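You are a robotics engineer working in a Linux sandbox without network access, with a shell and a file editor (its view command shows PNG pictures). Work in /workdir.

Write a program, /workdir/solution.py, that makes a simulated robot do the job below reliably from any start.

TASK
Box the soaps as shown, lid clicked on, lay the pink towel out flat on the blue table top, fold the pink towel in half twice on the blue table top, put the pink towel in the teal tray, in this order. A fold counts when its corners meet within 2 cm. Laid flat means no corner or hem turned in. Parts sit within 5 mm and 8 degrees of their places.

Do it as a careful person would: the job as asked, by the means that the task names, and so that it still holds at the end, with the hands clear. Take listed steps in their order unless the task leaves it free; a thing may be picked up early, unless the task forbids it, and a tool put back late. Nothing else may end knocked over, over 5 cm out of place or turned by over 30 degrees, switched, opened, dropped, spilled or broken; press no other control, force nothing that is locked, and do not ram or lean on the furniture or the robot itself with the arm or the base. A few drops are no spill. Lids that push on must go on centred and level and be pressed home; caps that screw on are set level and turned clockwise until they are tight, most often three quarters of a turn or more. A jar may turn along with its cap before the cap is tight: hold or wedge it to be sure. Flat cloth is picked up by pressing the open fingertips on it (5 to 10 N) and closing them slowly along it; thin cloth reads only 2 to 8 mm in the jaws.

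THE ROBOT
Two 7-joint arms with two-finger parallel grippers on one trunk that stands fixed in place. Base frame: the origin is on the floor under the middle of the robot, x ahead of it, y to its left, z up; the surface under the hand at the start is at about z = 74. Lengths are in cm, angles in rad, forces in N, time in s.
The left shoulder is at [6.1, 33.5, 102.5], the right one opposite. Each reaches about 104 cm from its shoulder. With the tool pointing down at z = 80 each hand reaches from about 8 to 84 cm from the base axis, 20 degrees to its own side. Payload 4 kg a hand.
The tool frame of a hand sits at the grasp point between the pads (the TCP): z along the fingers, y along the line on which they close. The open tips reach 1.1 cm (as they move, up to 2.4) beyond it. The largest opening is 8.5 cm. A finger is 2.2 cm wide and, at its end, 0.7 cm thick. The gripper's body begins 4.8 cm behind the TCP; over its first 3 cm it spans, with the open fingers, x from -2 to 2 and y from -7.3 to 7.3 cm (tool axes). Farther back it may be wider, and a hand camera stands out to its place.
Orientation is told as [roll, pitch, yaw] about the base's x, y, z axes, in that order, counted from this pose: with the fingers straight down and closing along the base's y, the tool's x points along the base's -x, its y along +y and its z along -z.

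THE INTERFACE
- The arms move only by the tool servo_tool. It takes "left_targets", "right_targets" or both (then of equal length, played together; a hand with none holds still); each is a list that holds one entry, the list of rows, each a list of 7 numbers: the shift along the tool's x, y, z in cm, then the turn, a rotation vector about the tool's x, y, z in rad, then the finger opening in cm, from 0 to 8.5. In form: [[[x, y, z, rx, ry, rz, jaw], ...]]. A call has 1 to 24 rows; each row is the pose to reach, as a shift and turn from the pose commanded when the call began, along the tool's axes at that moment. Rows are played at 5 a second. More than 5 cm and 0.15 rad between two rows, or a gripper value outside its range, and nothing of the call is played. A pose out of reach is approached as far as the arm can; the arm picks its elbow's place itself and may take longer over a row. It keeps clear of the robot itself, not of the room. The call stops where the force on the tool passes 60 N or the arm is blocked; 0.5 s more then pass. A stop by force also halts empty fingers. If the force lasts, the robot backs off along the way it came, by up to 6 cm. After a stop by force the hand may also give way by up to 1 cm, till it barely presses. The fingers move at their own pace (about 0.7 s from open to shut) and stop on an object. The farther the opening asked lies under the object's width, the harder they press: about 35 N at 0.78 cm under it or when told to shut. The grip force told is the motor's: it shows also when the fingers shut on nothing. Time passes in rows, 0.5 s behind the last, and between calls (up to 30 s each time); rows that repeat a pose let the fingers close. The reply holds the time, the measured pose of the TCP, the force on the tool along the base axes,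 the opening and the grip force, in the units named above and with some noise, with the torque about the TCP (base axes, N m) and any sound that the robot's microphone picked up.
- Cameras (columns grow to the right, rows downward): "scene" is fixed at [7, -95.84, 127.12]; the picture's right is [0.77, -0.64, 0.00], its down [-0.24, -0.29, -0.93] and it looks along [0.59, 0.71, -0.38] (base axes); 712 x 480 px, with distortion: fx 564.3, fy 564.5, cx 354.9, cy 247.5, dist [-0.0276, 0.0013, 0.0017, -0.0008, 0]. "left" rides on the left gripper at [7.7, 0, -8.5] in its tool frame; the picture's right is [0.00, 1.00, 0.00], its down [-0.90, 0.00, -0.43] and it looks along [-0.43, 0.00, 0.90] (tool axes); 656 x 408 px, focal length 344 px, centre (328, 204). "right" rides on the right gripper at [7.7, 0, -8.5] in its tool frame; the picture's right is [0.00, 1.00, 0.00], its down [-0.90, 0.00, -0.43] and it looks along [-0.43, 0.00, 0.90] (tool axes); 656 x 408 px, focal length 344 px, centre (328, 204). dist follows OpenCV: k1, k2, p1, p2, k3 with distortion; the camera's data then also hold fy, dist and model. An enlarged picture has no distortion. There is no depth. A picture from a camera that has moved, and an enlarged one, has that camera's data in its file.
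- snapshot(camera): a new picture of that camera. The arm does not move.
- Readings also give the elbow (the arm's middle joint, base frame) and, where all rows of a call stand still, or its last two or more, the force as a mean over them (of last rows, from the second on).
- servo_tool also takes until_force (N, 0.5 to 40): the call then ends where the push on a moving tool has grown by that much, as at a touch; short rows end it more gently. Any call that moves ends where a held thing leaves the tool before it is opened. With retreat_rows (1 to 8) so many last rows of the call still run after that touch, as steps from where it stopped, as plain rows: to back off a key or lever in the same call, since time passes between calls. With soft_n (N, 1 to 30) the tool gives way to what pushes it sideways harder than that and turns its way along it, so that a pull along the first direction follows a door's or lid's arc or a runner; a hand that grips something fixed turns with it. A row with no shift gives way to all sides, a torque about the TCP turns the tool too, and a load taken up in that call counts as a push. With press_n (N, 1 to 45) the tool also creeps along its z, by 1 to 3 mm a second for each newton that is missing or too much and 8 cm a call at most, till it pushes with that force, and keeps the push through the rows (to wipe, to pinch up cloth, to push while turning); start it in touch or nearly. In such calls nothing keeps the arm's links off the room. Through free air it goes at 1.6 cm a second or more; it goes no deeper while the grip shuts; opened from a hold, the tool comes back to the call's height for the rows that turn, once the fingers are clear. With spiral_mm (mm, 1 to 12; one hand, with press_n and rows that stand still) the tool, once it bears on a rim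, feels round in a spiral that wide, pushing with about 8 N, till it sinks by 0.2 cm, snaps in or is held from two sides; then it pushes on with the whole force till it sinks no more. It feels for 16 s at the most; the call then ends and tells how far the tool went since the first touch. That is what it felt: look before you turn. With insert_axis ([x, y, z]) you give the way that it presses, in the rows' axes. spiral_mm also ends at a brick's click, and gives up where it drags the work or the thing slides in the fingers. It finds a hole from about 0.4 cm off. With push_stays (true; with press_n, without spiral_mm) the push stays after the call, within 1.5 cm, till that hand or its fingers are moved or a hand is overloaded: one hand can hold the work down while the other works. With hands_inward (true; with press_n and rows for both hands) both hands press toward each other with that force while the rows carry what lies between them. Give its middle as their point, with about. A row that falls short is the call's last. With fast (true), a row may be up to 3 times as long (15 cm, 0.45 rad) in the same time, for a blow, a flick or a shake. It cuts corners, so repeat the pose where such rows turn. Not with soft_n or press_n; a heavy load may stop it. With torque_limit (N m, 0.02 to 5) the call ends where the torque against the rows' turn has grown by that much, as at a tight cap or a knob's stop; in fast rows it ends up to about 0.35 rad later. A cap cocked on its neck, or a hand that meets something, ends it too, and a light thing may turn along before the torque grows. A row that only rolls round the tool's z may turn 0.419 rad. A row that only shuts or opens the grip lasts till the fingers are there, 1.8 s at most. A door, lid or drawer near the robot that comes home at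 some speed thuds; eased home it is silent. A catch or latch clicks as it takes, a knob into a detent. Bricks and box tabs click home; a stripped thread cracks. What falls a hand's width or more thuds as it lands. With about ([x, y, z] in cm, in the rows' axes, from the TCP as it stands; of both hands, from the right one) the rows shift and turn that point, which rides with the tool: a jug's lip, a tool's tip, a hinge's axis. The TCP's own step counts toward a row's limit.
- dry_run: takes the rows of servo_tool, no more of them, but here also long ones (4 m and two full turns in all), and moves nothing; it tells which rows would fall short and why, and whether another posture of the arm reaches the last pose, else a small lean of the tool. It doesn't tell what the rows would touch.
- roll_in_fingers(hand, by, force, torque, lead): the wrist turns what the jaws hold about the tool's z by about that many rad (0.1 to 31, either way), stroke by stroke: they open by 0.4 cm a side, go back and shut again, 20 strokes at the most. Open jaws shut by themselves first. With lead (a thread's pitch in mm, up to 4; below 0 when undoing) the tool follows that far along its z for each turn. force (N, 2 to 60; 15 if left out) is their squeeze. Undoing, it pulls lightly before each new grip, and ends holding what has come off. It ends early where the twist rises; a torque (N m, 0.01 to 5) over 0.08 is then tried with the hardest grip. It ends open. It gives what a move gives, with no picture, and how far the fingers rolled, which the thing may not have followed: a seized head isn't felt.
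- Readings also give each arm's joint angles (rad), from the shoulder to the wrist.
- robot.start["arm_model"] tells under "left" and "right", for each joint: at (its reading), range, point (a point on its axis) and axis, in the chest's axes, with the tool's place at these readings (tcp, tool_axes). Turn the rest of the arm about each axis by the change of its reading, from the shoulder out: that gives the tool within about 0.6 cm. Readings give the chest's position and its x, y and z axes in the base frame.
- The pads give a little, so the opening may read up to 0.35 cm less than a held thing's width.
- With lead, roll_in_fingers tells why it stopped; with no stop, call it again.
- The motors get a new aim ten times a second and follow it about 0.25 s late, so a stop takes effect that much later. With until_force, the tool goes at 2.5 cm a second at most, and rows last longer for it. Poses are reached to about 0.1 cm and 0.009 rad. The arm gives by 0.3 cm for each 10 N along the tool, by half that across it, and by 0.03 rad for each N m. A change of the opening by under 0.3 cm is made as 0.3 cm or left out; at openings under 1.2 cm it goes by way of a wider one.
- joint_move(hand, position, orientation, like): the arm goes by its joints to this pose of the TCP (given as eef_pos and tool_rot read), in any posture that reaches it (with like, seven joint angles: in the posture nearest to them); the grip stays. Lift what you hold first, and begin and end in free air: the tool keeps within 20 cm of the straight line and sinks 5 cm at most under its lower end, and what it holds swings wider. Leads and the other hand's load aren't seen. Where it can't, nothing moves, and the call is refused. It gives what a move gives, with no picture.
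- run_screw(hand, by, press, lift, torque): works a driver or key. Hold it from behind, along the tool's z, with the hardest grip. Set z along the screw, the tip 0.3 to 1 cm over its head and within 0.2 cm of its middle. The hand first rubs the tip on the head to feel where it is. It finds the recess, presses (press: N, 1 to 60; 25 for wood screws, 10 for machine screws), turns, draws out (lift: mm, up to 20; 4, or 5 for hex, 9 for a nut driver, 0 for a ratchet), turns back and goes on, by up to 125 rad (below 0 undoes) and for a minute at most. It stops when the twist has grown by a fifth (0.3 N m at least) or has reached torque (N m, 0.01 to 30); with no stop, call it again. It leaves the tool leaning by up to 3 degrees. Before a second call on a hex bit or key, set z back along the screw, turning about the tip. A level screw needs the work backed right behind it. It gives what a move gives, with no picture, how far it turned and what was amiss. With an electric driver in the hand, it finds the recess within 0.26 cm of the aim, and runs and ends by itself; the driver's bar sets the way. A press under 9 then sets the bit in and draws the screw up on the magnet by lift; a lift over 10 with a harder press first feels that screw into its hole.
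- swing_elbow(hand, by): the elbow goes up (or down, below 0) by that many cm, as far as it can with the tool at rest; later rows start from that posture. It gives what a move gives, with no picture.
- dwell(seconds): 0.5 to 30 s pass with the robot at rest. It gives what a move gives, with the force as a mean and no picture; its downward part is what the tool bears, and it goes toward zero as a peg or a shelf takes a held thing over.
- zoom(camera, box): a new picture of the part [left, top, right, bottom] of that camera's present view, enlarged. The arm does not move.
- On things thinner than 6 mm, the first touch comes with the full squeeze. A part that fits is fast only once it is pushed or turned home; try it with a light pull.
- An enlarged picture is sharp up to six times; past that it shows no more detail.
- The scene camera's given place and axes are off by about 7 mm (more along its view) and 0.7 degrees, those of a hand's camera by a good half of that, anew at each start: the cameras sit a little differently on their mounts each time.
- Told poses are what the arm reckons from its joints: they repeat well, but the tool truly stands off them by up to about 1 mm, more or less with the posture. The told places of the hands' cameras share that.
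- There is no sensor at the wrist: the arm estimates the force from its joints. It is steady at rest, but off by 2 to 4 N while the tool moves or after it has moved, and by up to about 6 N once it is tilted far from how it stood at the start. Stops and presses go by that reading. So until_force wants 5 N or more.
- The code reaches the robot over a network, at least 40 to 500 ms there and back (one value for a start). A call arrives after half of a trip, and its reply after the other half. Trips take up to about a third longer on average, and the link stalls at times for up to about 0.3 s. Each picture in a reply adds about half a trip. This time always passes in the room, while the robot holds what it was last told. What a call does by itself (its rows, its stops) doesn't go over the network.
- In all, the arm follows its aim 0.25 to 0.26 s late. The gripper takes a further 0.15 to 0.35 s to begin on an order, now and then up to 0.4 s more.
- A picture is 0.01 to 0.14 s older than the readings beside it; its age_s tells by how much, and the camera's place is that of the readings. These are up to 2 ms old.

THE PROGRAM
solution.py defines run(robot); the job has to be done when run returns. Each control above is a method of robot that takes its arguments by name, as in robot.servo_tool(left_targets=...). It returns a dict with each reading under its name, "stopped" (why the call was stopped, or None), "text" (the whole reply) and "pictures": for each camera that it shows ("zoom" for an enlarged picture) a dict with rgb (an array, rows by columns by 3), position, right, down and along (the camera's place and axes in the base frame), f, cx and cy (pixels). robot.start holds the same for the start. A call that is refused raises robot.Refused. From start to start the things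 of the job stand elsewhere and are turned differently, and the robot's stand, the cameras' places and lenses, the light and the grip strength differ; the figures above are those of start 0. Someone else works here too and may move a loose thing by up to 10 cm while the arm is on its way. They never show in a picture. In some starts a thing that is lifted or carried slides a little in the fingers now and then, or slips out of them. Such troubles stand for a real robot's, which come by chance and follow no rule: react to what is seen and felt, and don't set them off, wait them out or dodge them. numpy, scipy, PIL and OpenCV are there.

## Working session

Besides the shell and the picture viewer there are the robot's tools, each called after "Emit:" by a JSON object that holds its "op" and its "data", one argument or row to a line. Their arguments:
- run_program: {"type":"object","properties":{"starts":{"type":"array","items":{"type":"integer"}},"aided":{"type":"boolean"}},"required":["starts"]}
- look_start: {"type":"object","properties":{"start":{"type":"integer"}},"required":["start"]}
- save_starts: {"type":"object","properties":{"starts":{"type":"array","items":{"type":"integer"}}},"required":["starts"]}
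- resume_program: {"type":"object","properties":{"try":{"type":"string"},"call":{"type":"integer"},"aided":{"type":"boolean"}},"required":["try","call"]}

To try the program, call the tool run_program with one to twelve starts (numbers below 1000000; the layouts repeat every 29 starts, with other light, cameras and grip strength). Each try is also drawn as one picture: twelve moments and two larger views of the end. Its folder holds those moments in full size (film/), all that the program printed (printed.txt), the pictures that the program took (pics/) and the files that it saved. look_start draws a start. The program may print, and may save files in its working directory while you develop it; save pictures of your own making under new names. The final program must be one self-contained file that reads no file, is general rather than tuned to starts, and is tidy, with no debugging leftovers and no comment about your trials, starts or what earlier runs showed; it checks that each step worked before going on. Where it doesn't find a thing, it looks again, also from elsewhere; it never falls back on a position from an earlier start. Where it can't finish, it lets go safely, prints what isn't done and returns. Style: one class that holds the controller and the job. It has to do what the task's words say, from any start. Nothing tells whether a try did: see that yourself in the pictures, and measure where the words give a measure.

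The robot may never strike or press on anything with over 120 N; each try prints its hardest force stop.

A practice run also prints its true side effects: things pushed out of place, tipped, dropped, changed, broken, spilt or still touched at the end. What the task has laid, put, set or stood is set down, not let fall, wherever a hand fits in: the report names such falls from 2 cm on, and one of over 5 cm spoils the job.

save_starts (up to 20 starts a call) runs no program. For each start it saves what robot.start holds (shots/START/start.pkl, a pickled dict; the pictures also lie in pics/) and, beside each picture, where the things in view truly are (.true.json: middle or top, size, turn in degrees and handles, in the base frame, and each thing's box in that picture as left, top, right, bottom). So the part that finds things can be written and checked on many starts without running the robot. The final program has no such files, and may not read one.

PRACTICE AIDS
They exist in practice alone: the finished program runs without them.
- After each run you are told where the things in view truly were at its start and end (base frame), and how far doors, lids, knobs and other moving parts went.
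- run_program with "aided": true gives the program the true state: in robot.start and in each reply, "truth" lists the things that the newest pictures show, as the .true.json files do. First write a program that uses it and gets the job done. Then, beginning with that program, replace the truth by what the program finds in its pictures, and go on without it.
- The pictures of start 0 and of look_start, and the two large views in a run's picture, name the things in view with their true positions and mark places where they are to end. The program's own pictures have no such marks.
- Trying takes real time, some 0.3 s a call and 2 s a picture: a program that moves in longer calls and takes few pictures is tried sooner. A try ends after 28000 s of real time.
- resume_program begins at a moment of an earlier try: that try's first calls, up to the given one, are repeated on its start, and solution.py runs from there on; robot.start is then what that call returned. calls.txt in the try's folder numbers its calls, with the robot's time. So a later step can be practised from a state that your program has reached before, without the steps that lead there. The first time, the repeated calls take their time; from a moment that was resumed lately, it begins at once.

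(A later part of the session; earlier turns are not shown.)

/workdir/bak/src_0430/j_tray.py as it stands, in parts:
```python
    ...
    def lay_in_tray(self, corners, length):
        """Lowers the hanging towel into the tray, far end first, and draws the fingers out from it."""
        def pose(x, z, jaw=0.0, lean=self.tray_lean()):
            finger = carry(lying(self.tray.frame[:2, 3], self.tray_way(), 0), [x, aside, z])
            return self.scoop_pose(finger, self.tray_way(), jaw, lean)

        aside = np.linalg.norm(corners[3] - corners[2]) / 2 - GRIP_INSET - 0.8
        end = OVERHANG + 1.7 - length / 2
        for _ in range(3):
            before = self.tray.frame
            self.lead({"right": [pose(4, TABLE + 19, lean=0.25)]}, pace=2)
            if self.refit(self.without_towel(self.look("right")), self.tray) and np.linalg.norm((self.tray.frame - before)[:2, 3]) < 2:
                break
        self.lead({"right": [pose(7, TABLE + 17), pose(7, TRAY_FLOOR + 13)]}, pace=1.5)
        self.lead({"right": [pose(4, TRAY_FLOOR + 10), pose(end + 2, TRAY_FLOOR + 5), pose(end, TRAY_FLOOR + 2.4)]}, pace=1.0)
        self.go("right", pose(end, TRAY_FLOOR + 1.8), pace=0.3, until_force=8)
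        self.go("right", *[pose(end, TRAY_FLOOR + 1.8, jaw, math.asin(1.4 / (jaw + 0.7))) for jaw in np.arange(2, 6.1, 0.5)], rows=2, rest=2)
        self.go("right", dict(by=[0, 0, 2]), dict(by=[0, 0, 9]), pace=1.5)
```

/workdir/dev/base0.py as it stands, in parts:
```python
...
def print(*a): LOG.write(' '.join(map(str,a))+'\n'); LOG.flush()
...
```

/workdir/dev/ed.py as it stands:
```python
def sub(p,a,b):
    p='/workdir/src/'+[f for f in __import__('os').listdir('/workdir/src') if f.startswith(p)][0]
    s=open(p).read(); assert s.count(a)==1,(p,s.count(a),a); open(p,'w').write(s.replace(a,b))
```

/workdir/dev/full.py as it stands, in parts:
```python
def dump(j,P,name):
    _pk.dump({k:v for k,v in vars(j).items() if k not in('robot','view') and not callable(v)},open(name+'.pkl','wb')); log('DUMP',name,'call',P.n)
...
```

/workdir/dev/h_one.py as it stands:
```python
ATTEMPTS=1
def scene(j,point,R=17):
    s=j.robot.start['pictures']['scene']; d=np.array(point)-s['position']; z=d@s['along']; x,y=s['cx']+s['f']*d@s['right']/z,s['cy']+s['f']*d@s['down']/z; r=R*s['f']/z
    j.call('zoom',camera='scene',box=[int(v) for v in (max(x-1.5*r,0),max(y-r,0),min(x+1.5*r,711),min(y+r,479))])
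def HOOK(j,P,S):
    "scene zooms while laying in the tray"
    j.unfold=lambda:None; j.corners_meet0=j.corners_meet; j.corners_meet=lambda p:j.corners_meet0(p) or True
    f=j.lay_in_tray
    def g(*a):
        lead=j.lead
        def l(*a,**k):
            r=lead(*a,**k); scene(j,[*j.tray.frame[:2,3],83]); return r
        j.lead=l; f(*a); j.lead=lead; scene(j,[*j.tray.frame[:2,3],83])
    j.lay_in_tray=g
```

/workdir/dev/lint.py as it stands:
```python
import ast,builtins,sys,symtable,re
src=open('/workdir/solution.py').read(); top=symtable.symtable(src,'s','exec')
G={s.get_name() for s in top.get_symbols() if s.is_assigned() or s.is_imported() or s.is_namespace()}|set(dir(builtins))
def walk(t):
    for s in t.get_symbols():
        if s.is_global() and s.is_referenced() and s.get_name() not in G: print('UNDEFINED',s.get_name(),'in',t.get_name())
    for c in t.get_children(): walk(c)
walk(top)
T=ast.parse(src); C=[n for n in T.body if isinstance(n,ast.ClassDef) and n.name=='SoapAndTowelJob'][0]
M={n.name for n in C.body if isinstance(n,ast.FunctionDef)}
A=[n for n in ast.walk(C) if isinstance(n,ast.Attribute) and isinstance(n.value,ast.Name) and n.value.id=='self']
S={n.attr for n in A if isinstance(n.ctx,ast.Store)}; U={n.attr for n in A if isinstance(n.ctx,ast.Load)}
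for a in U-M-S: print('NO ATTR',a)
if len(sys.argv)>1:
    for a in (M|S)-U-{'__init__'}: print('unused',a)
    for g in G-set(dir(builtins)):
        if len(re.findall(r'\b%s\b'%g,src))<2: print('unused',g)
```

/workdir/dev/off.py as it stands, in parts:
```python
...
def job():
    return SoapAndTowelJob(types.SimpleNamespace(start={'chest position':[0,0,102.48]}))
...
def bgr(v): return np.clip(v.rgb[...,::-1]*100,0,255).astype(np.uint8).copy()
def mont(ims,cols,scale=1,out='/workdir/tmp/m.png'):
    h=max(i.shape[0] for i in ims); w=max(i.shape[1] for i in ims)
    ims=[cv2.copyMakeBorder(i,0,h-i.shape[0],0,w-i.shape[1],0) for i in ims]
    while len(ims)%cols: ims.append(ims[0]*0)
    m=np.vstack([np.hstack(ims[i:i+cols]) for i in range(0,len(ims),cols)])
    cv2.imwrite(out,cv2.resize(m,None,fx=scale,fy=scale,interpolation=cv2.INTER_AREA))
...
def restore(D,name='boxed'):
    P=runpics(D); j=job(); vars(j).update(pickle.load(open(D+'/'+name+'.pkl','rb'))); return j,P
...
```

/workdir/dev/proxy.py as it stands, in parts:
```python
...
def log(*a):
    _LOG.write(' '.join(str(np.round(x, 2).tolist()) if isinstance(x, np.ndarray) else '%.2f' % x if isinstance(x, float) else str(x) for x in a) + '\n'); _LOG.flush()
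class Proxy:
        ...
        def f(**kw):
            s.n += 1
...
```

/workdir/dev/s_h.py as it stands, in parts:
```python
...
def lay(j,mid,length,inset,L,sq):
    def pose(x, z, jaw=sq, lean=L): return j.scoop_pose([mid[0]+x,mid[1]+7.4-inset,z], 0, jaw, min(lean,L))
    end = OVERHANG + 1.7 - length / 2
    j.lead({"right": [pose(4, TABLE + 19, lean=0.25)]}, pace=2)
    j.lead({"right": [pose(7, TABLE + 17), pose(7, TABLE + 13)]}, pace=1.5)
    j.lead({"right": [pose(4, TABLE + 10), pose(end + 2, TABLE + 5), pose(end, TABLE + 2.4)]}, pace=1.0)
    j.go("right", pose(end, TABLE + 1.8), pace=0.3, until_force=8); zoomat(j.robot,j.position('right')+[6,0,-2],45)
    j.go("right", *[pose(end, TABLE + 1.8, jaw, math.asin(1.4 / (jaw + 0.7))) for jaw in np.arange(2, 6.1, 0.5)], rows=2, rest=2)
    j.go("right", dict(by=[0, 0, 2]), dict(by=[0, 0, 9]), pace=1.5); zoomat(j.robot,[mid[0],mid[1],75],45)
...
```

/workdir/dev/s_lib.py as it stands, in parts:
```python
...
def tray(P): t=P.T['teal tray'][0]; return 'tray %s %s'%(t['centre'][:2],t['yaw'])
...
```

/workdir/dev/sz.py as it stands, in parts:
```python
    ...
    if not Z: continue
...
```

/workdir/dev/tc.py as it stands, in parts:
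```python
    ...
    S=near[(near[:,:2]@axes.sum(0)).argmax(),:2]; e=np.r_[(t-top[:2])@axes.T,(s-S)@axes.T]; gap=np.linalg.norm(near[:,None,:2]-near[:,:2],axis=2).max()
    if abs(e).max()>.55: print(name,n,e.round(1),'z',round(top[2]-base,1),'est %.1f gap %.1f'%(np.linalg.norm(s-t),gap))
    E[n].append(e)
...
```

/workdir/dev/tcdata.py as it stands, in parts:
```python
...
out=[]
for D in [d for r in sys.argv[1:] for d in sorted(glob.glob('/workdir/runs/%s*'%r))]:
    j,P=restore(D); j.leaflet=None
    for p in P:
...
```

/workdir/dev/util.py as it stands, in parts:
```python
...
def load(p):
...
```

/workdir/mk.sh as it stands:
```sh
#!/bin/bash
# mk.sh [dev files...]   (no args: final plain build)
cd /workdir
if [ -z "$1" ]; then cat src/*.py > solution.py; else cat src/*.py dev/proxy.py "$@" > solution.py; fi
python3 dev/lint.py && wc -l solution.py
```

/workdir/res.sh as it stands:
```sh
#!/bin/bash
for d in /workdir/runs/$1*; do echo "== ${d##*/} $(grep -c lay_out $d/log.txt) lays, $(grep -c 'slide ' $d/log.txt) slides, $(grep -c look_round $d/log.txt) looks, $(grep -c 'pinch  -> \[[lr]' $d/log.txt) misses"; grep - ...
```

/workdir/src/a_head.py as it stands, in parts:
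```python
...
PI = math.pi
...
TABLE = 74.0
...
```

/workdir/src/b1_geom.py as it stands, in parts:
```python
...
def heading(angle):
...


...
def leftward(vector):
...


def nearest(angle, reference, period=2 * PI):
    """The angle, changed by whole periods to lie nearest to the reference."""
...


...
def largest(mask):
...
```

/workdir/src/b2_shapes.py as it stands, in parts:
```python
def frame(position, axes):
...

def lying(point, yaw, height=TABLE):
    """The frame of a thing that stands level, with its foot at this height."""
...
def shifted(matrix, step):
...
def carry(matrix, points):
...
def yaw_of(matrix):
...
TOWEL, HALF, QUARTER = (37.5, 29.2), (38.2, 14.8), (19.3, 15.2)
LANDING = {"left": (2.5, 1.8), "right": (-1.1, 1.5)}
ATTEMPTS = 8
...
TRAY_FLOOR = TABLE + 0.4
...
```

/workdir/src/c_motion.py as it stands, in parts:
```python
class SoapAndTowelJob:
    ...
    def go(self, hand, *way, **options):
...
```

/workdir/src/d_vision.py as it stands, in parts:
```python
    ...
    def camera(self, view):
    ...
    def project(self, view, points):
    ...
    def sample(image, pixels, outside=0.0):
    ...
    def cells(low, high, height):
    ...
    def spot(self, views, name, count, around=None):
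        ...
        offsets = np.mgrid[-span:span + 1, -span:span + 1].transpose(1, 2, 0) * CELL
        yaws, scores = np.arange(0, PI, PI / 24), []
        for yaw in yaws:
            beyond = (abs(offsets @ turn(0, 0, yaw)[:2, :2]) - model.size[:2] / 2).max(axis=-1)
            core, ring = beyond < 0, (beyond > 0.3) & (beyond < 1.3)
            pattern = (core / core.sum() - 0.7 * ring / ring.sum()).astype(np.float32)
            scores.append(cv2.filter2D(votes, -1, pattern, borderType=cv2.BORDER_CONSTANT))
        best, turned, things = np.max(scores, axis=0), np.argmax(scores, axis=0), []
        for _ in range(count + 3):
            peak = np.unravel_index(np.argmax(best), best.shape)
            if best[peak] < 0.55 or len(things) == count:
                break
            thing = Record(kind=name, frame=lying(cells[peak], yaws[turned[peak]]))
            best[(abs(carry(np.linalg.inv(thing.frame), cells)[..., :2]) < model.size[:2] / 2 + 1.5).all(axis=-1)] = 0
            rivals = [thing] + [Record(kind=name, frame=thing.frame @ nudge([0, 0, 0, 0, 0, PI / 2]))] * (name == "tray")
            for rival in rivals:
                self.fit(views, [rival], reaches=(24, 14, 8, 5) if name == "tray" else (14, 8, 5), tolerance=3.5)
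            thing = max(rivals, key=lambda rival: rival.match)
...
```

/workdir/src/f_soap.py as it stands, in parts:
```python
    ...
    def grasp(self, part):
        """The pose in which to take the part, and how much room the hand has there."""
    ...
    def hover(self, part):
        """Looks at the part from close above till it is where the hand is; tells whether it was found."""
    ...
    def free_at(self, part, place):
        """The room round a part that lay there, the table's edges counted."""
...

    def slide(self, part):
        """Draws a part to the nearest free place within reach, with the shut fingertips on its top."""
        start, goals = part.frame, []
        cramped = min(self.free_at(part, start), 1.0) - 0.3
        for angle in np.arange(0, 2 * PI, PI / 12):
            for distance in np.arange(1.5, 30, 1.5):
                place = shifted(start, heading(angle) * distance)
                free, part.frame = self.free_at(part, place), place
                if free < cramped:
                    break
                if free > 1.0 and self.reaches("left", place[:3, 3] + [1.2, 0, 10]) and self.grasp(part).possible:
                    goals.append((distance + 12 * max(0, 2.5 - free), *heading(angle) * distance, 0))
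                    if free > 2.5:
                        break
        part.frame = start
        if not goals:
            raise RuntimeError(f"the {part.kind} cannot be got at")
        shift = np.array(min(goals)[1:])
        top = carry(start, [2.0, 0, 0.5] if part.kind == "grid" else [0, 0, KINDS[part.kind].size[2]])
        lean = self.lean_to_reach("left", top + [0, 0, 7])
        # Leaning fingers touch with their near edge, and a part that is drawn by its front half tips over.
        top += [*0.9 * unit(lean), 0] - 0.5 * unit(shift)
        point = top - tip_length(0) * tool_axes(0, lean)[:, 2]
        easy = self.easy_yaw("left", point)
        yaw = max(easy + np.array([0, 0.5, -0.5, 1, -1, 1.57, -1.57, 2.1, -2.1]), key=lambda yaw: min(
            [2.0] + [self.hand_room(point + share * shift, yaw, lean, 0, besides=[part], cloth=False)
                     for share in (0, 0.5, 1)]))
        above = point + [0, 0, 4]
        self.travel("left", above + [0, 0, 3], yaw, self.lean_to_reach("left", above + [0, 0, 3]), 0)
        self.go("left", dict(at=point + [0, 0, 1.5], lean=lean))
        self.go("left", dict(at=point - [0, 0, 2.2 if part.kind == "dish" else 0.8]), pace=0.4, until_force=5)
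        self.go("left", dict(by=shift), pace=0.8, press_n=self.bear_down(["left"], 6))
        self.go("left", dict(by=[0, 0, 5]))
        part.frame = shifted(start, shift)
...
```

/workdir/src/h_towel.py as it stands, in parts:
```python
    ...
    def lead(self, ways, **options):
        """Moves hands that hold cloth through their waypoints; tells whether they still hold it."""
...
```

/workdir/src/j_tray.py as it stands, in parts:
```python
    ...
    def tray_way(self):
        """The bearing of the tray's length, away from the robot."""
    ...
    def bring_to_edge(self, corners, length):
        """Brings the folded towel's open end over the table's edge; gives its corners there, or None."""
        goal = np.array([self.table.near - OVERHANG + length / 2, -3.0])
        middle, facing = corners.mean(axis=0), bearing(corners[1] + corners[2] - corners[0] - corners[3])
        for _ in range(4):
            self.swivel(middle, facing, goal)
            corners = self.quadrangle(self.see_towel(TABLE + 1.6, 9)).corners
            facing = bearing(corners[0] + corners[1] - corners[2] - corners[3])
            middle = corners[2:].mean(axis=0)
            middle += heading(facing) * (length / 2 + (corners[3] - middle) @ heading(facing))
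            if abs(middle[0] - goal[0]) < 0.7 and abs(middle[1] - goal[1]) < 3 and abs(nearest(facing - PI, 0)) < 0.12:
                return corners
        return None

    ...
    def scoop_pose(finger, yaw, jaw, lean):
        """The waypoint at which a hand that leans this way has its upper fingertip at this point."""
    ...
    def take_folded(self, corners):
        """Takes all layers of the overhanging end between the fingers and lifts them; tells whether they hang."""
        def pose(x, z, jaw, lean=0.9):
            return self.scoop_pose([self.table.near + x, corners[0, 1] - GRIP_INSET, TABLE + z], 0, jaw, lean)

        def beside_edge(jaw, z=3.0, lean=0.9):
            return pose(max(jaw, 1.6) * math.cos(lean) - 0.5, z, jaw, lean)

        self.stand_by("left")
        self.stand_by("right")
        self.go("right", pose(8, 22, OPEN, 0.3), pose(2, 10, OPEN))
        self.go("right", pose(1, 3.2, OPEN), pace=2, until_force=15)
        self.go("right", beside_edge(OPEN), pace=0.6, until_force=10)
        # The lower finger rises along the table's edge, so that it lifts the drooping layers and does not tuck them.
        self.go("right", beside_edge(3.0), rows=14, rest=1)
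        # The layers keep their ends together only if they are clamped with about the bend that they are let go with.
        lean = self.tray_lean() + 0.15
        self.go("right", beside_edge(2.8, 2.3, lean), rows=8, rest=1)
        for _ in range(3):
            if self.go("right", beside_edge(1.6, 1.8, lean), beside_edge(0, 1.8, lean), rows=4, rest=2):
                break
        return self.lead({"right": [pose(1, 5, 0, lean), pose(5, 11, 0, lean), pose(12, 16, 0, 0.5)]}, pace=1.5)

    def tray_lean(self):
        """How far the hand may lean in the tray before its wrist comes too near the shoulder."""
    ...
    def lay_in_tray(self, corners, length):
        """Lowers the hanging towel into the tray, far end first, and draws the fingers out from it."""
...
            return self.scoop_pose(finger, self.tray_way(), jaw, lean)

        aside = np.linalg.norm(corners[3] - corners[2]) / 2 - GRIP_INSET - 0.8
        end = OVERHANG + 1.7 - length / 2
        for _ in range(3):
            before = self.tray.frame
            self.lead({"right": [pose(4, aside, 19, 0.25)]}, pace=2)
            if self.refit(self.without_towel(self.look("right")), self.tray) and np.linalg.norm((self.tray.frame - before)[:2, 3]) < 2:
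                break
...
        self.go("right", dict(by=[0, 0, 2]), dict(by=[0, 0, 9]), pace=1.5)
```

```bash
cd /workdir; cat > tmp/e.py <<'E'
exec(open('/workdir/dev/ed.py').read())
sub('b2','(2.4, 1.8)','(2.5, 1.8)')
sub('i_','aside + 0.4,','aside,')
sub('j_','''        def pose(x, z, jaw=0.0, lean=self.tray_lean()):
            finger = carry(lying(self.tray.frame[:2, 3], self.tray_way(), 0), [x, aside, z])
            return self.scoop_pose(finger, self.tray_way(), jaw, lean)
''','''        def pose(x, y, z, lean=self.tray_lean(), jaw=0.0):
            finger = carry(lying(self.tray.frame[:2, 3], self.tray_way(), TRAY_FLOOR), [x, y, z])
            return self.scoop_pose(finger, self.tray_way(), jaw, lean)
''')
sub('j_','pose(4, TABLE + 19, lean=0.25)','pose(4, aside, 19, 0.25)')
sub('j_','''        self.lead({"right": [pose(7, TABLE + 17), pose(7, TRAY_FLOOR + 13)]}, pace=1.5)
        self.lead({"right": [pose(4, TRAY_FLOOR + 10), pose(end + 2, TRAY_FLOOR + 5), pose(end, TRAY_FLOOR + 2.4)]}, pace=1.0)
        self.go("right", pose(end, TRAY_FLOOR + 1.8), pace=0.3, until_force=8)
        self.go("right", *[pose(end, TRAY_FLOOR + 1.8, jaw, math.asin(1.4 / (jaw + 0.7))) for jaw in np.arange(2, 6.1, 0.5)], rows=2, rest=2)
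''','''        self.lead({"right": [pose(7, -4, 19, 0.3), pose(7, -4, 16, 0.3)]}, pace=1.5)
        self.lead({"right": [pose(4.5, -1.5, 14, 0.4), pose(1, 1, 10.5)]}, pace=1.0)
        self.lead({"right": [pose(end + 1.5, aside, 5), pose(end, aside, 2.4)]}, pace=1.0)
        self.go("right", pose(end, aside, 1.8), pace=0.3, until_force=8)
        self.go("right", *[pose(end, aside, 1.8, math.asin(1.4 / (jaw + 0.7)), jaw) for jaw in np.arange(2, 6.1, 0.5)], rows=2, rest=2)
''')
E
python3 tmp/e.py; ./mk.sh dev/full.py dev/h_one.py; echo "050 edge1" > tmp/resume.txt; grep -h "DUMP edge" runs/050*/log.txt
```

```text
1796 solution.py
DUMP edge1 call 310
DUMP edge1 call 217
DUMP edge1 call 300
```

```bash
cd /workdir; cat > tmp/e.py <<'E'
exec(open('/workdir/dev/ed.py').read())
sub('f_','''    def slide(self, part):
        """Draws a part to the nearest free place within reach, with the shut fingertips on its top."""
        start, goals = part.frame, []
        cramped = min(self.free_at(part, start), 1.0) - 0.3
        for angle in np.arange(0, 2 * PI, PI / 12):
''','''    def plan_slide(self, part):
        """The shift to the nearest free place within reach or, where no straight way leads to one, into the open."""
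        start, goals = part.frame, []
        cramped = min(self.free_at(part, start), 1.0) - 0.3
        for angle in np.arange(0, 2 * PI, PI / 24):
''')
sub('f_','''                    if free > 2.5:
                        break
        part.frame = start
        if not goals:
            raise RuntimeError(f"the {part.kind} cannot be got at")
        shift = np.array(min(goals)[1:])
''','''                    if free > 2.5:
                        break
                elif free > 1.0 and distance > 4:
                    away = np.linalg.norm(place[:3, 3] - self.shoulder["left"])
                    goals.append((100 + away - min(free, 6), *heading(angle) * distance, 0))
        part.frame = start
        if not goals:
            raise RuntimeError(f"the {part.kind} cannot be got at")
        return np.array(min(goals)[1:])

    def slide(self, part):
        """Draws a part to where it can be taken, with the shut fingertips on its top."""
        start, shift = part.frame, self.plan_slide(part)
''')
sub('f_','''        for _ in range(3):
            if not self.hover(part):''','''        for _ in range(4):
            if not self.hover(part):''')
sub('d_','''        for _ in range(count + 3):
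''','''        best[cells[..., 0] < self.table.near + 1] = 0
        for _ in range(count + 3):
''')
E
python3 tmp/e.py; cat > tmp/a.py <<'E'
exec(open('/workdir/dev/off.py').read())
j,P=restore('/workdir/runs/050_start0','end')
lid=[t for t in j.loose if t.kind=='lid'][0]
for dx in (0,2,4):
  D=j.dish.frame; j.dish.frame=shifted(D,[dx/2,dx]); F=lid.frame
  for k in range(3):
    t=time.time(); s=j.plan_slide(lid); lid.frame=shifted(lid.frame,s); print(dx,s.round(1),lid.frame[:2,3].round(1),j.grasp(lid).possible,round(time.time()-t,1))
    if j.grasp(lid).possible: break
  j.dish.frame=D; lid.frame=F
E
python3 tmp/a.py; ./mk.sh dev/full.py dev/h_one.py
```

```text
0 [-14.6  19.    0. ] [73.4 47.1] True 0.4
2 [-14.6  19.    0. ] [73.4 47.1] True 0.4
4 [-12.   20.8   0. ] [76.  48.9] False 0.4
4 [-3.  0.  0.] [73.  48.9] True 0.3
1804 solution.py
```

Emit:
{"op": "resume_program", "data": {
  "try": "050_start2",
  "call": 217,
  "aided": true
}}

```text
start 2: the program ran to its end; ended at 497 s after 11 calls; force stops 0; side effects: wash towel is still touched; picture: runs/051_start2/film.png
truly, at the start (base frame, cm): soap dish middle [45.6, 23.1, 75.1], turned 164.0 degrees; drain grid middle [48.5, 53.4, 75.4], turned 160.0 degrees; green soap middle [42.5, 37.0, 75.2], turned 148.0 degrees; green soap middle [72.8, 21.1, 75.2], turned -159.0 degrees; soap dish lid middle [64.9, 33.4, 75.4], turned 123.0 degrees; pink towel middle [56.8, 1.5, 76.0], its own corners [[64.8, 7.8, 75.7], [63.7, -6.0, 74.3], [64.3, -11.9, 74.3], [49.7, 12.5, 75.6]], 33% lying open; blue table top top [64.2, 2.0, 74.0], turned -90.0 degrees; towel tray top [51.9, -36.7, 74.4], turned -105.0 degrees; leaflet middle [81.7, -10.1, 87.3], turned -83.0 degrees; teal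 tray middle [51.9, -36.7, 75.7], turned -105.0 degrees
truly, at the end (base frame, cm): soap dish middle [46.4, 35.8, 75.1], turned 180.0 degrees; soap dish lid middle [46.4, 35.8, 76.6], turned 180.0 degrees; pink towel middle [55.4, -36.5, 86.2], its own corners [[57.5, -31.3, 95.6], [55.6, -31.7, 95.1], [55.9, -31.4, 95.5], [55.6, -31.9, 96.6]], 9% lying open; blue table top top [64.2, 2.0, 74.0], turned -90.0 degrees; towel tray top [51.9, -36.7, 74.4], turned -105.0 degrees; teal tray middle [51.9, -36.7, 75.7], turned -105.0 degrees; leaflet middle [81.7, -10.1, 87.3], turned -83.0 degrees
es']['scene']; d=np.array(point)-s['position']; z=d@s['along']; x,y=s['cx']+s['f']*d@s['right']/z,s['cy']+s['f']*d@s['down']/z; r=R*s['f']/z
      ~~~~~~~~~~~~~~~~~~~~~~~~~^^^^^^^^^
KeyError: 'scene'
```

```bash
cd /workdir; sed -i "s/    s=j.robot.start\['pictures'\]\['scene'\];/    if not hasattr(scene,'s'): scene.s=j.call('snapshot',camera='scene')['pictures']['scene']\n    s=scene.s;/" dev/h_one.py; ./mk.sh dev/full.py dev/h_one.py
```

```text
1805 solution.py
```

Emit:
{"op": "resume_program", "data": {
  "try": "050_start2",
  "call": 217,
  "aided": true
}}

```text
start 2: the program ran to its end; ended at 533 s after 31 calls; force stops 0; side effects: none; picture: runs/052_start2/film.png
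truly, at the start (base frame, cm): soap dish middle [45.6, 23.1, 75.1], turned 164.0 degrees; drain grid middle [48.5, 53.4, 75.4], turned 160.0 degrees; green soap middle [42.5, 37.0, 75.2], turned 148.0 degrees; green soap middle [72.8, 21.1, 75.2], turned -159.0 degrees; soap dish lid middle [64.9, 33.4, 75.4], turned 123.0 degrees; pink towel middle [56.8, 1.5, 76.0], its own corners [[64.8, 7.8, 75.7], [63.7, -6.0, 74.3], [64.3, -11.9, 74.3], [49.7, 12.5, 75.6]], 33% lying open; blue table top top [64.2, 2.0, 74.0], turned -90.0 degrees; towel tray top [51.9, -36.7, 74.4], turned -105.0 degrees; leaflet middle [81.7, -10.1, 87.3], turned -83.0 degrees; teal tray middle [51.9, -36.7, 75.7], turned -105.0 degrees
truly, at the end (base frame, cm): soap dish middle [46.4, 35.8, 75.1], turned 180.0 degrees; soap dish lid middle [46.4, 35.8, 76.6], turned 180.0 degrees; pink towel middle [51.9, -37.2, 75.8], its own corners [[47.0, -27.8, 76.8], [45.4, -28.6, 74.8], [45.7, -28.3, 75.4], [44.8, -28.7, 75.5]], 25% lying open; towel tray top [51.9, -36.7, 74.4], turned -105.0 degrees; teal tray middle [51.9, -36.7, 75.7], turned -105.0 degrees
Not done: put the towel in the tray
```

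```bash
cd /workdir; ./res.sh 052; C=6 W=300 python3 dev/sz.py '052*'
```

```text
== 052_start2 0 lays, 0 slides, 0 looks, 0 misses
FINAL True gap 2.38 est [1.8] o/u/l [[-1.3,1.2],[0.6,-0.3],[-0.2,0.4]] z [2.8,1.5,1.4,0.8]
END 04:54:54 533.30 148 steps 3
```

View /workdir/tmp/m.png

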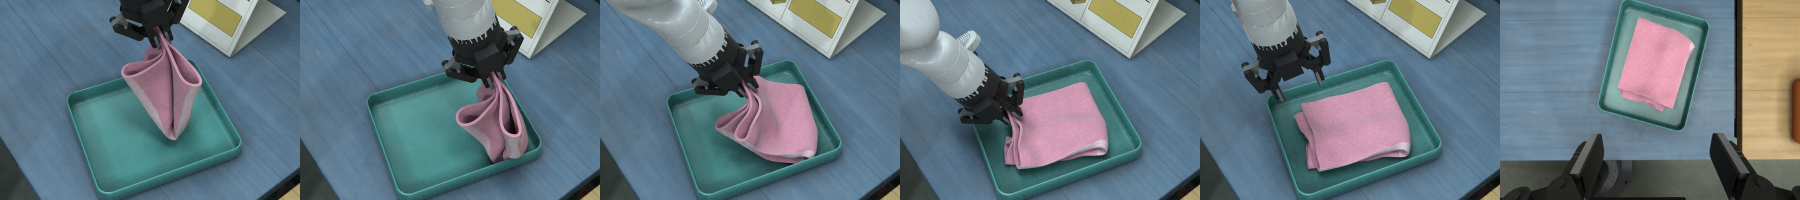

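```bash
cd /workdir; sed -i "s/j,P=restore(D); j.leaflet=None/j,P=restore(D,'boxed' if os.path.exists(D+'\/boxed.pkl') else 'end'); j.leaflet=None/" dev/tcdata.py; time python3 dev/tcdata.py 047 048 049 050_start[123] 052 2>&1 | tail -3
cat > dev/tc2.py <<'E'
exec(open('/workdir/dev/off.py').read())
D=pickle.load(open('/workdir/tmp/tc.pkl','rb')); j=job(); out=[]
def spots(self,view,corner,outwards,top):
        steps = np.arange(-7, 4, 0.05)
        places = corner + np.stack(np.meshgrid(steps, steps, indexing="ij"), axis=-1) @ outwards
        middle, upper = (self.project(view, np.pad(places, ((0, 0), (0, 0), (0, 1)), constant_values=height))
                         for height in ((TABLE + top) / 2, top))
        cloth = self.sample(view.masks["pink"], middle) > 0.5
        light, layer = np.log(self.sample(view.rgb[..., 0], upper, 1.0)), self.sample(view.masks["pink"], upper) > 0.5
        for image, inside in ((light, layer), (light.T, layer.T)):
            smooth = ndimage.gaussian_filter(image, (0.8, 3))
            hem = np.argmax(np.vstack([smooth[:-4] - smooth[4:] > 0.1, np.ones_like(inside[:1])]), axis=0)
            inside &= np.arange(len(steps))[:, None] < ndimage.median_filter(hem, 9) + 3
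        return [places[largest(ndimage.binary_opening(mask, np.ones((9, 9))))] for mask in (cloth, layer)]
for name,v,mount,C,pos,tray in D:
    j.mount=mount; side=np.sign((j.camera(v)[:2,3]-pos[:2])[1]); c0=np.array(pos[:2])+[7,-2*side]
    axes=np.array([[-1.,0],[0,side]]); base=74.4 if pos[1]<-22 and side>0 else 74
    if base>74: y=nearest(yaw_of(tray)+PI/2,0,PI); axes=np.array([-heading(y),leftward(heading(y))]); c0=pos[:2]-np.array([7,2])@axes
    near=C[np.linalg.norm(C[:,:2]-c0,axis=1)<6]
    if len(near)<2: continue
    n=4 if len(near)>2 else 2; near=near[near[:,2].argsort()]
    S,T=spots(j,v,c0,axes,base+0.65*n+0.05)
    out.append(Record(name=name,kind='F' if base>74 else 'Q' if n==4 else 'H',S=((S-c0)@axes.T).astype(np.float32),T=((T-c0)@axes.T).astype(np.float32),C=(near[:,:2]-c0)@axes.T,z=near[:,2]-74,v=v,c0=c0,axes=axes,mount=mount))
pickle.dump(out,open('/workdir/tmp/tc2.pkl','wb')); print([sum(o.kind==k for o in out) for k in 'HQF'])
E
python3 dev/tc2.py
```

```text
        ~~~~~~~^^^^^^^^^^^^^^^^^^^^^^^^^^^^^^^^^^^^^^^^^^^^^^^^^^^^^^^^
  File "<string>", line 54, in restore
FileNotFoundError: [Errno 2] No such file or directory: '/workdir/runs/047_start6/end.pkl'
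[24, 13, 7]
real	0m0.512s
user	0m0.667s
sys	0m0.052s
```

```bash
cd /workdir; time python3 dev/tcdata.py 048 049 050_start[123] 052 2>&1 | tail -3; python3 dev/tc2.py
cat > dev/tc3.py <<'E'
exec(open('/workdir/dev/off.py').read())
D=pickle.load(open('/workdir/tmp/tc2.pkl','rb')); rng=np.random.default_rng(0)
def ext(S,deg): return S[np.argmax(S@heading(math.radians(deg)))]
for k in 'HQF':
    d=[o for o in D if o.kind==k and len(o.T)]
    for deg in (20,30,45,60,70):
        e=np.array([ext(o.S,deg)-ext(o.C,deg) for o in d]); print(k,deg,'sil',np.median(e,0).round(2),np.percentile(abs(e-np.median(e,0)),[68,90],axis=0).round(1).tolist())
    e=np.array([ext(o.T,45)-o.C[-1] for o in d]); print(k,'top',np.median(e,0).round(2),np.percentile(abs(e-np.median(e,0)),[68,90],axis=0).round(1).tolist())
E
python3 dev/tc3.py
```

```text
        ~~~~~~~^^^^^^^^^^^^^^^^^^^^^^^^^^^^^^^^^^^^^^^^^^^^^^^^^^^^^^^^
  File "<string>", line 54, in restore
FileNotFoundError: [Errno 2] No such file or directory: '/workdir/runs/048_start6/end.pkl'
[24, 13, 7]
H 20 sil [0.07 0.03] [[0.1, 0.1], [0.1, 0.5]]
H 30 sil [0.06 0.07] [[0.1, 0.1], [0.1, 0.2]]
H 45 sil [0.01 0.09] [[0.1, 0.1], [0.2, 0.3]]
H 60 sil [0.04 0.09] [[0.1, 0.1], [0.2, 0.1]]
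H 70 sil [0.02 0.1 ] [[0.1, 0.1], [0.2, 0.1]]
H top [-0.15 -0.1 ] [[0.1, 0.2], [0.2, 0.3]]
Q 20 sil [0.19 0.19] [[0.1, 0.2], [0.3, 0.7]]
Q 30 sil [0.16 0.25] [[0.1, 0.1], [0.7, 0.5]]
Q 45 sil [0.14 0.3 ] [[0.2, 0.2], [0.3, 0.3]]
Q 60 sil [0.09 0.25] [[0.2, 0.2], [0.8, 0.3]]
Q 70 sil [0.06 0.28] [[0.1, 0.1], [0.4, 0.3]]
Q top [-0.11 -0.  ] [[0.1, 0.1], [0.2, 0.3]]
F 20 sil [0.04 0.29] [[0.2, 0.2], [0.2, 0.3]]
F 30 sil [0.16 0.11] [[0.2, 0.2], [0.3, 0.4]]
F 45 sil [0.11 0.21] [[0.2, 0.2], [0.3, 0.5]]
F 60 sil [0.11 0.3 ] [[0.3, 0.2], [0.6, 0.7]]
F 70 sil [-0.08  0.11] [[0.2, 0.3], [1.0, 0.5]]
F top [-0.15  0.2 ] [[0.1, 0.1], [0.3, 0.3]]
real	0m0.505s
user	0m0.655s
sys	0m0.056s
```

```bash
cd /workdir; cp tmp/tc.pkl tmp/tc_old.pkl; time python3 dev/tcdata.py 049 050_start[123] 052 2>&1 | tail -3; python3 - <<'E'
import pickle,types
a=pickle.load(open('/workdir/tmp/tc_old.pkl','rb'))+pickle.load(open('/workdir/tmp/tc.pkl','rb')); pickle.dump(a,open('/workdir/tmp/tc.pkl','wb'))
E
python3 dev/tc2.py; python3 dev/tc3.py
```

```text
106
[106, 33, 11]
H 20 sil [0.02 0.1 ] [[0.1, 0.1], [0.2, 0.2]]
H 30 sil [0.01 0.1 ] [[0.1, 0.1], [0.2, 0.2]]
H 45 sil [-0.01  0.1 ] [[0.1, 0.1], [0.3, 0.2]]
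H 60 sil [-0.02  0.1 ] [[0.1, 0.1], [0.3, 0.2]]
H 70 sil [-0.01  0.09] [[0.3, 0.1], [0.7, 0.3]]
H top [-0.23 -0.04] [[0.1, 0.2], [0.3, 0.4]]
Q 20 sil [0.09 0.32] [[0.2, 0.2], [0.3, 0.4]]
Q 30 sil [0.09 0.33] [[0.2, 0.2], [0.3, 0.4]]
Q 45 sil [0.12 0.28] [[0.3, 0.3], [0.8, 0.8]]
Q 60 sil [0.05 0.2 ] [[0.2, 0.2], [0.7, 0.3]]
Q 70 sil [0.01 0.19] [[0.2, 0.1], [0.9, 0.2]]
Q top [-0.14  0.  ] [[0.2, 0.2], [0.3, 0.4]]
F 20 sil [0.04 0.3 ] [[0.2, 0.3], [0.2, 0.3]]
F 30 sil [0.16 0.04] [[0.2, 0.3], [0.3, 0.7]]
F 45 sil [0.16 0.21] [[0.3, 0.2], [0.7, 0.9]]
F 60 sil [0.19 0.11] [[0.4, 0.3], [0.9, 0.9]]
F 70 sil [0.11 0.04] [[0.3, 0.3], [0.9, 0.7]]
F top [-0.15  0.15] [[0.1, 0.1], [0.3, 0.3]]
real	0m23.596s
user	0m14.948s
sys	0m8.583s
```

```bash
cd /workdir; cat > dev/tc3.py <<'E'
exec(open('/workdir/dev/off.py').read())
D=pickle.load(open('/workdir/tmp/tc2.pkl','rb')); rng=np.random.default_rng(0)
def ext(S,deg): return S[np.argmax(S@heading(math.radians(deg)))]
def est(o,degs,cov,sb,tb):
    S=o.S-sb; pts=[ext(S,d) for d in degs]+[ext(o.T,45)+tb]
    if cov and o.kind!='F':
        for c in o.C[:len(o.C)//2]:
            c=c+rng.normal(0,0.2,2); pts.append(S[np.argmin(np.linalg.norm(S-c,axis=1))])
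    return pdist(pts).max()
for degs,cov,sb,tb in (((45,),1,0,0),((45,),1,[0,.2],[.18,0]),((25,65),1,[0,.2],[.18,0]),((20,45,70),1,[0,.2],[.18,0]),((20,45,70),0,[0,.2],[.18,0]),((15,45,70),1,[0,.2],[.18,0]),((20,60),1,[0,.2],[.18,0])):
  s=''
  for k in 'HQF':
    d=[o for o in D if o.kind==k and len(o.T)]
    E=np.array([[est(o,degs,cov,np.array(sb),np.array(tb)),pdist(o.C).max()] for o in d]); e=E[:,0]-E[:,1]
    s+=' %s %s'%(k,np.percentile(e,[3,16,50,84,97]).round(1).tolist())
  print(degs,cov,s.replace(', ',','))
for o in D:
    if len(o.T):
        e,g=est(o,(20,45,70),1,np.array([0,.2]),np.array([.18,0])),pdist(o.C).max()
        if g>1.8 and o.kind!='H' or e>1.9 and g<1.8 or g>2: print(o.name,o.kind,'est %.1f gap %.1f'%(e,g),str((o.C-o.C[0])[1:].round(1).tolist()).replace(' ',''),o.z.round(1))
E
python3 dev/tc3.py
```

```text
(45,) 1  H [-0.1,0.1,0.2,0.4,0.5] Q [-0.7,-0.3,0.2,0.5,1.1] F [-2.3,-1.7,-0.7,-0.1,0.2]
(45,) 1  H [-0.1,-0.1,0.1,0.2,0.3] Q [-0.7,-0.5,-0.0,0.3,1.0] F [-2.4,-1.8,-0.7,-0.2,0.1]
(25, 65) 1  H [-0.1,-0.0,0.1,0.3,0.4] Q [-0.4,-0.2,0.0,0.3,1.0] F [-2.4,-1.3,-0.2,0.1,0.2]
(20, 45, 70) 1  H [-0.2,-0.0,0.1,0.3,0.4] Q [-0.3,-0.1,0.1,0.3,1.0] F [-2.4,-1.3,-0.2,0.1,0.2]
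(20, 45, 70) 0  H [-1.1,-0.1,0.1,0.2,0.3] Q [-2.9,-0.4,-0.1,0.1,1.0] F [-2.4,-1.3,-0.2,0.1,0.2]
(15, 45, 70) 1  H [-0.1,-0.0,0.1,0.3,0.4] Q [-0.4,-0.1,0.0,0.2,1.0] F [-2.4,-1.3,-0.2,0.1,0.2]
(20, 60) 1  H [-0.2,-0.0,0.1,0.3,0.4] Q [-0.4,-0.2,0.0,0.3,1.0] F [-2.4,-1.3,-0.2,0.1,0.2]
/041_start1#368 Q est 4.6 gap 4.4 [[-1.0,4.3],[-0.2,1.2],[-0.2,3.3]] [0.3 0.3 0.7 2.1]
/041_start1#403 F est 5.6 gap 5.8 [[2.5,-5.2],[-0.2,-4.5],[1.8,-3.8]] [0.7 0.7 1.3 2.1]
/041_start3#341 Q est 2.3 gap 2.4 [[-0.2,1.0],[-0.7,2.3],[-0.3,0.6]] [0.3 0.7 1.2 2.5]
/041_start3#377 F est 2.1 gap 4.7 [[1.7,-0.1],[4.7,-0.6],[2.7,0.4]] [0.7 0.7 0.7 2.1]
/041_start4#220 Q est 2.8 gap 2.8 [[-0.1,0.8],[-0.9,2.6],[-0.2,2.0]] [0.3 0.8 1.1 2.5]
/041_start4#254 F est 1.1 gap 2.1 [[1.2,0.1],[-0.7,0.9],[0.8,1.0]] [0.7 0.9 1.2 2.5]
/041_start5#196 Q est 4.6 gap 4.7 [[-0.6,4.7],[0.0,1.4],[-0.6,3.6]] [0.3 0.3 0.7 1.5]
/041_start5#229 F est 1.4 gap 3.3 [[-1.6,0.1],[-3.3,0.4],[-1.4,0.4]] [0.7 0.8 1.2 2.3]
/045_start3#171 H est 2.2 gap 2.1 [[-0.8,-1.9]] [0.3 0.9]
/045_start3#194 Q est 2.6 gap 2.5 [[0.0,0.4],[-0.7,-1.4],[-0.7,-2.0]] [0.5 1.4 1.7 2.5]
/045_start3#239 F est 2.6 gap 2.4 [[0.9,1.4],[-1.1,1.4],[-1.4,1.8]] [0.7 1.9 3.3 3.9]
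/045_start9#200 Q est 1.8 gap 1.8 [[0.1,0.8],[0.5,0.1],[0.2,-1.0]] [0.3 1.3 1.6 2. ]
/045_start9#245 F est 2.7 gap 2.5 [[0.3,0.7],[1.0,-0.1],[-1.0,1.5]] [0.7 1.8 1.8 2.3]
/046_start4#195 Q est 2.1 gap 2.0 [[1.9,0.5],[1.0,1.3],[1.3,-0.3]] [0.3 0.3 1.1 2.2]
/046_start6#205 H est 3.4 gap 3.4 [[3.4,0.0]] [0.3 0.3]
/046_start6#227 Q est 3.3 gap 3.5 [[3.5,-0.1],[2.1,0.4],[1.1,-1.6]] [0.3 0.3 0.6 2.3]
049_start11#791 Q est 2.1 gap 1.1 [[-0.8,0.5],[-0.7,0.8],[-0.7,0.4]] [0.3 0.9 1.5 2.3]
049_start13#623 Q est 2.0 gap 1.8 [[-0.3,0.7],[-1.1,1.4],[-1.5,-0.2]] [0.4 1.  1.1 2.8]
049_start13#853 Q est 2.1 gap 2.1 [[-0.7,0.7],[-1.3,1.7],[-1.1,0.6]] [0.7 0.8 0.8 2.6]
049_start13#1103 Q est 2.4 gap 2.5 [[-0.5,0.8],[-1.5,2.0],[-1.2,1.0]] [0.3 0.9 1.4 2.7]
049_start13#1324 Q est 2.1 gap 2.1 [[-1.5,0.6],[-1.4,1.5],[-1.3,0.8]] [0.5 0.9 1.5 2. ]
049_start14#220 H est 2.1 gap 1.8 [[-0.8,-1.6]] [0.3 1.9]
049_start14#474 H est 2.0 gap 2.1 [[-1.3,-1.6]] [0.6 0.9]
049_start14#872 Q est 3.5 gap 2.6 [[-0.7,0.6],[-2.4,0.9],[-2.4,-0.1]] [0.3 1.1 1.5 2.5]
049_start14#1446 H est 2.2 gap 2.0 [[-0.2,-2.0]] [0.3 1.5]
/049_start8#529 Q est 2.4 gap 1.1 [[-0.7,0.3],[-0.3,0.6],[0.0,-0.5]] [0.3 0.9 1.6 2.1]
/049_start8#1413 Q est 3.2 gap 3.1 [[1.5,0.1],[-0.5,2.5],[0.7,1.1]] [0.3 0.8 1.1 1.8]
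/049_start8#1570 H est 2.3 gap 1.7 [[0.2,1.7]] [1.  1.6]
/049_start8#1574 H est 2.0 gap 1.7 [[-1.7,0.3]] [0.3 1.5]
/052_start2#29 F est 2.3 gap 2.4 [[-0.2,0.4],[0.6,-0.3],[-1.3,1.2]] [0.8 1.4 1.5 2.8]
```

```bash
cd /workdir; cat > tmp/a.py <<'E'
exec(open('/workdir/dev/off.py').read())
D=pickle.load(open('/workdir/tmp/tc2.pkl','rb')); j=job(); ims=[]
def ext(S,deg): return S[np.argmax(S@heading(math.radians(deg)))]
for o in D:
    if any(n in o.name for n in('start11#791','start8#529','start14#872','start8#1570','052_start2','start8#883')):
        j.mount=o.mount; im=bgr(o.v); px=lambda q,z:tuple(int(v) for v in j.project(o.v,[*(o.c0+q@o.axes),z]))
        top=74.05+0.65*len(o.C)+0.4*(o.kind=='F')
        for c,z in zip(o.C,o.z): cv2.circle(im,px(c,74+z),4,(0,255,0),-1)
        for d in (20,60): cv2.circle(im,px(ext(o.S,d),(74+top)/2),7,(255,0,0),2)
        cv2.circle(im,px(ext(o.T,45),top),7,(0,0,255),2); cv2.putText(im,o.name,(3,20),0,0.6,(255,255,255)); ims.append(im)
mont(ims,3,0.7)
E
python3 tmp/a.py
```

```text
(no output)
```

View /workdir/tmp/m.png

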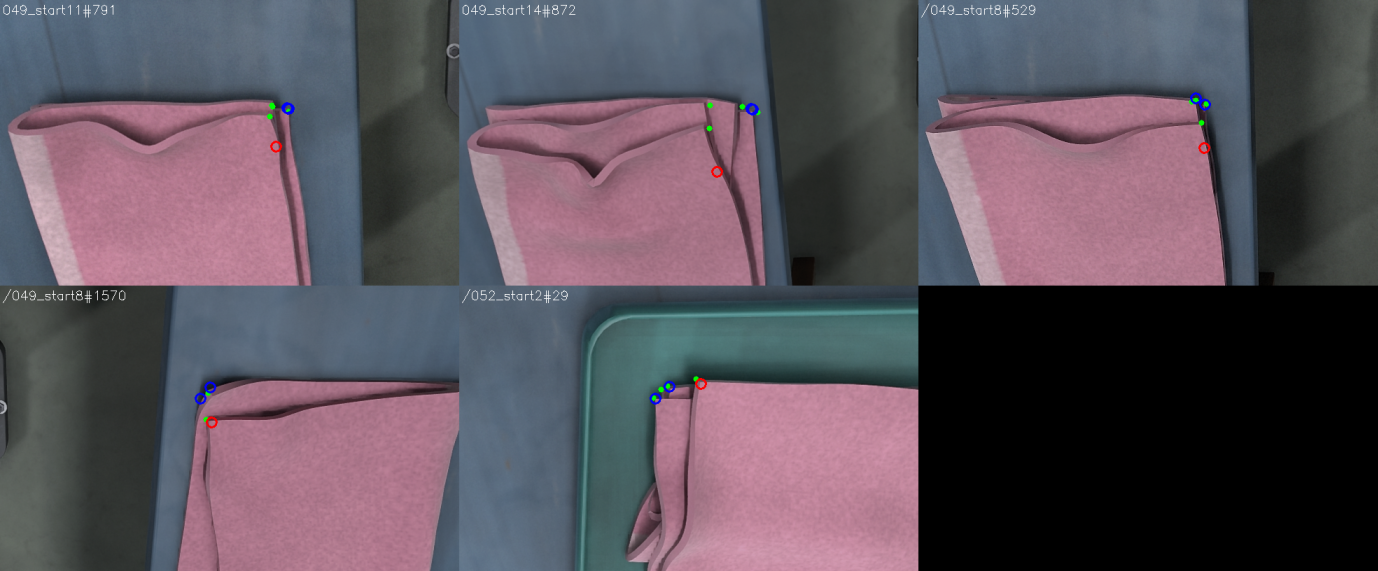

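```bash
cd /workdir; cat > tmp/a.py <<'E'
exec(open('/workdir/dev/off.py').read())
D=pickle.load(open('/workdir/tmp/tc2.pkl','rb')); j=job(); ims=[]
for o in D:
    if any(n in o.name for n in('start11#791','start8#529','start14#872')):
        j.mount=o.mount; top=74.05+0.65*len(o.C)+0.4*(o.kind=='F'); steps=np.arange(-7,4,.05)
        places=o.c0+np.stack(np.meshgrid(steps,steps,indexing='ij'),-1)@o.axes
        L=np.log(j.sample(o.v.rgb[...,0],j.project(o.v,np.pad(places,((0,0),(0,0),(0,1)),constant_values=top)),1.0))
        im=cv2.cvtColor(np.clip((L-np.median(L[:60,:60]))*300+160,0,255).astype(np.uint8),8); ims.append(im.copy())
        k=np.round((o.T+7)/.05).astype(int); im[k[:,0],k[:,1],2]=255; ims.append(im)
mont(ims,6,1.3)
E
python3 tmp/a.py
```

```text
(no output)
```

View /workdir/tmp/m.png

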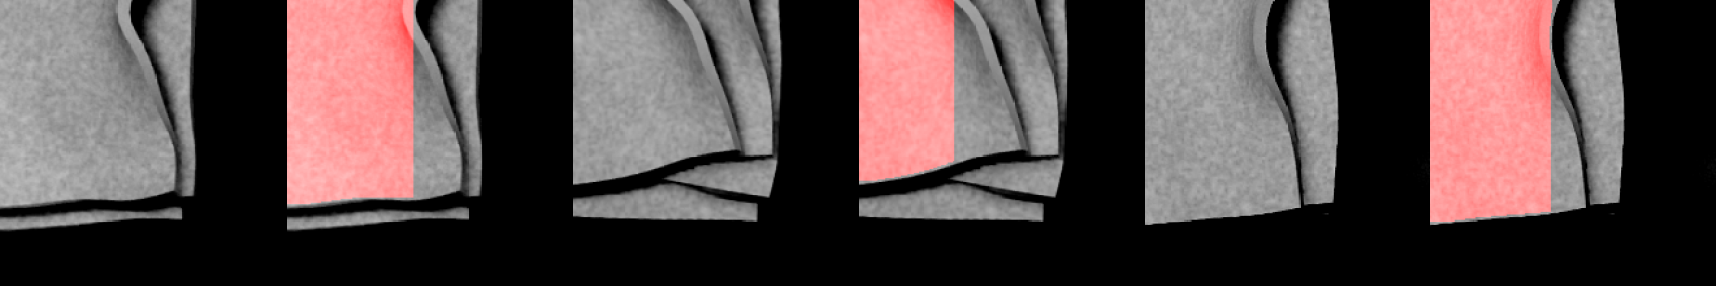

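```bash
cd /workdir; cat > dev/tc4.py <<'E'
exec(open('/workdir/dev/off.py').read())
D=[o for o in pickle.load(open('/workdir/tmp/tc2.pkl','rb')) if len(o.T)]; j=job(); steps=np.arange(-7,4,.05); G=np.stack(np.meshgrid(steps,steps,indexing='ij'),-1)
def ext(S,deg): return S[np.argmax(S@heading(math.radians(deg)))]
for o in D:
    j.mount=o.mount; top=74.05+0.65*len(o.C)+0.4*(o.kind=='F'); px=j.project(o.v,np.pad(o.c0+G@o.axes,((0,0),(0,0),(0,1)),constant_values=top))
    o.L=np.log(j.sample(o.v.rgb[...,0],px,1.0)); o.P=j.sample(o.v.masks['pink'],px)>.5
def grow(o,th,k,sg):
    bar=~o.P
    for image,b in((o.L,bar),(o.L.T,bar.T)):
        sm=ndimage.gaussian_filter(image,(0.8,sg)); b[3:-1]|=sm[:-4]-sm[4:]>th
    lab=ndimage.label(ndimage.binary_opening(~bar,np.ones((k,k))))[0]
    seed=lab[:40,:40]; 
    if not seed.any(): return np.array([-7.,-7])
    return ext(G[lab==np.bincount(seed[seed>0]).argmax()],45)
def show(f,tag):
    s=tag
    for k in 'HQF':
        e=np.array([f(o)-o.C[-1] for o in D if o.kind==k]); m=np.median(e,0); r=np.linalg.norm(e-m,axis=1)
        s+=' %s %s %s n>.6:%d'%(k,m.round(2).tolist(),np.percentile(r,[68,90,100]).round(1).tolist(),(r>.6).sum())
    print(s.replace(', ',','))
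show(lambda o:ext(o.T,45),'old')
for th,k,sg in((.1,9,3),(.1,15,3),(.07,9,3),(.07,15,3),(.1,9,2),(.13,13,2)): show(lambda o:grow(o,th,k,sg),str((th,k,sg)))
E
python3 dev/tc4.py
```

```text
old H [-0.23,-0.04] [0.3,0.4,1.7] n>.6:2 Q [-0.14,0.0] [0.3,0.4,2.5] n>.6:3 F [-0.15,0.15] [0.3,0.3,0.5] n>.6:0
(0.1,9,3) H [-0.24,-0.03] [0.2,0.4,1.7] n>.6:1 Q [-0.15,0.01] [0.3,0.4,1.3] n>.6:1 F [-0.1,0.09] [0.3,0.5,1.3] n>.6:1
(0.1,15,3) H [-0.27,-0.03] [0.2,0.4,1.7] n>.6:1 Q [-0.16,-0.02] [0.3,0.4,0.4] n>.6:0 F [-0.15,0.09] [0.3,0.5,1.4] n>.6:1
(0.07,9,3) H [-0.27,-0.05] [0.2,0.4,1.7] n>.6:1 Q [-0.21,-0.0] [0.3,0.4,0.5] n>.6:0 F [-0.19,0.14] [0.2,0.4,0.5] n>.6:0
(0.07,15,3) H [-0.3,-0.05] [0.2,0.4,1.7] n>.6:1 Q [-0.21,-0.04] [0.3,0.4,0.4] n>.6:0 F [-0.19,0.14] [0.2,0.4,0.5] n>.6:0
(0.1,9,2) H [-0.25,-0.03] [0.2,0.4,1.7] n>.6:1 Q [-0.16,-0.0] [0.3,0.4,0.4] n>.6:0 F [-0.1,0.09] [0.3,0.5,1.3] n>.6:1
(0.13,13,2) H [-0.25,-0.02] [0.2,0.3,1.7] n>.6:1 Q [-0.16,0.01] [0.3,0.3,0.4] n>.6:0 F [-0.1,0.14] [0.2,0.5,1.4] n>.6:1
```

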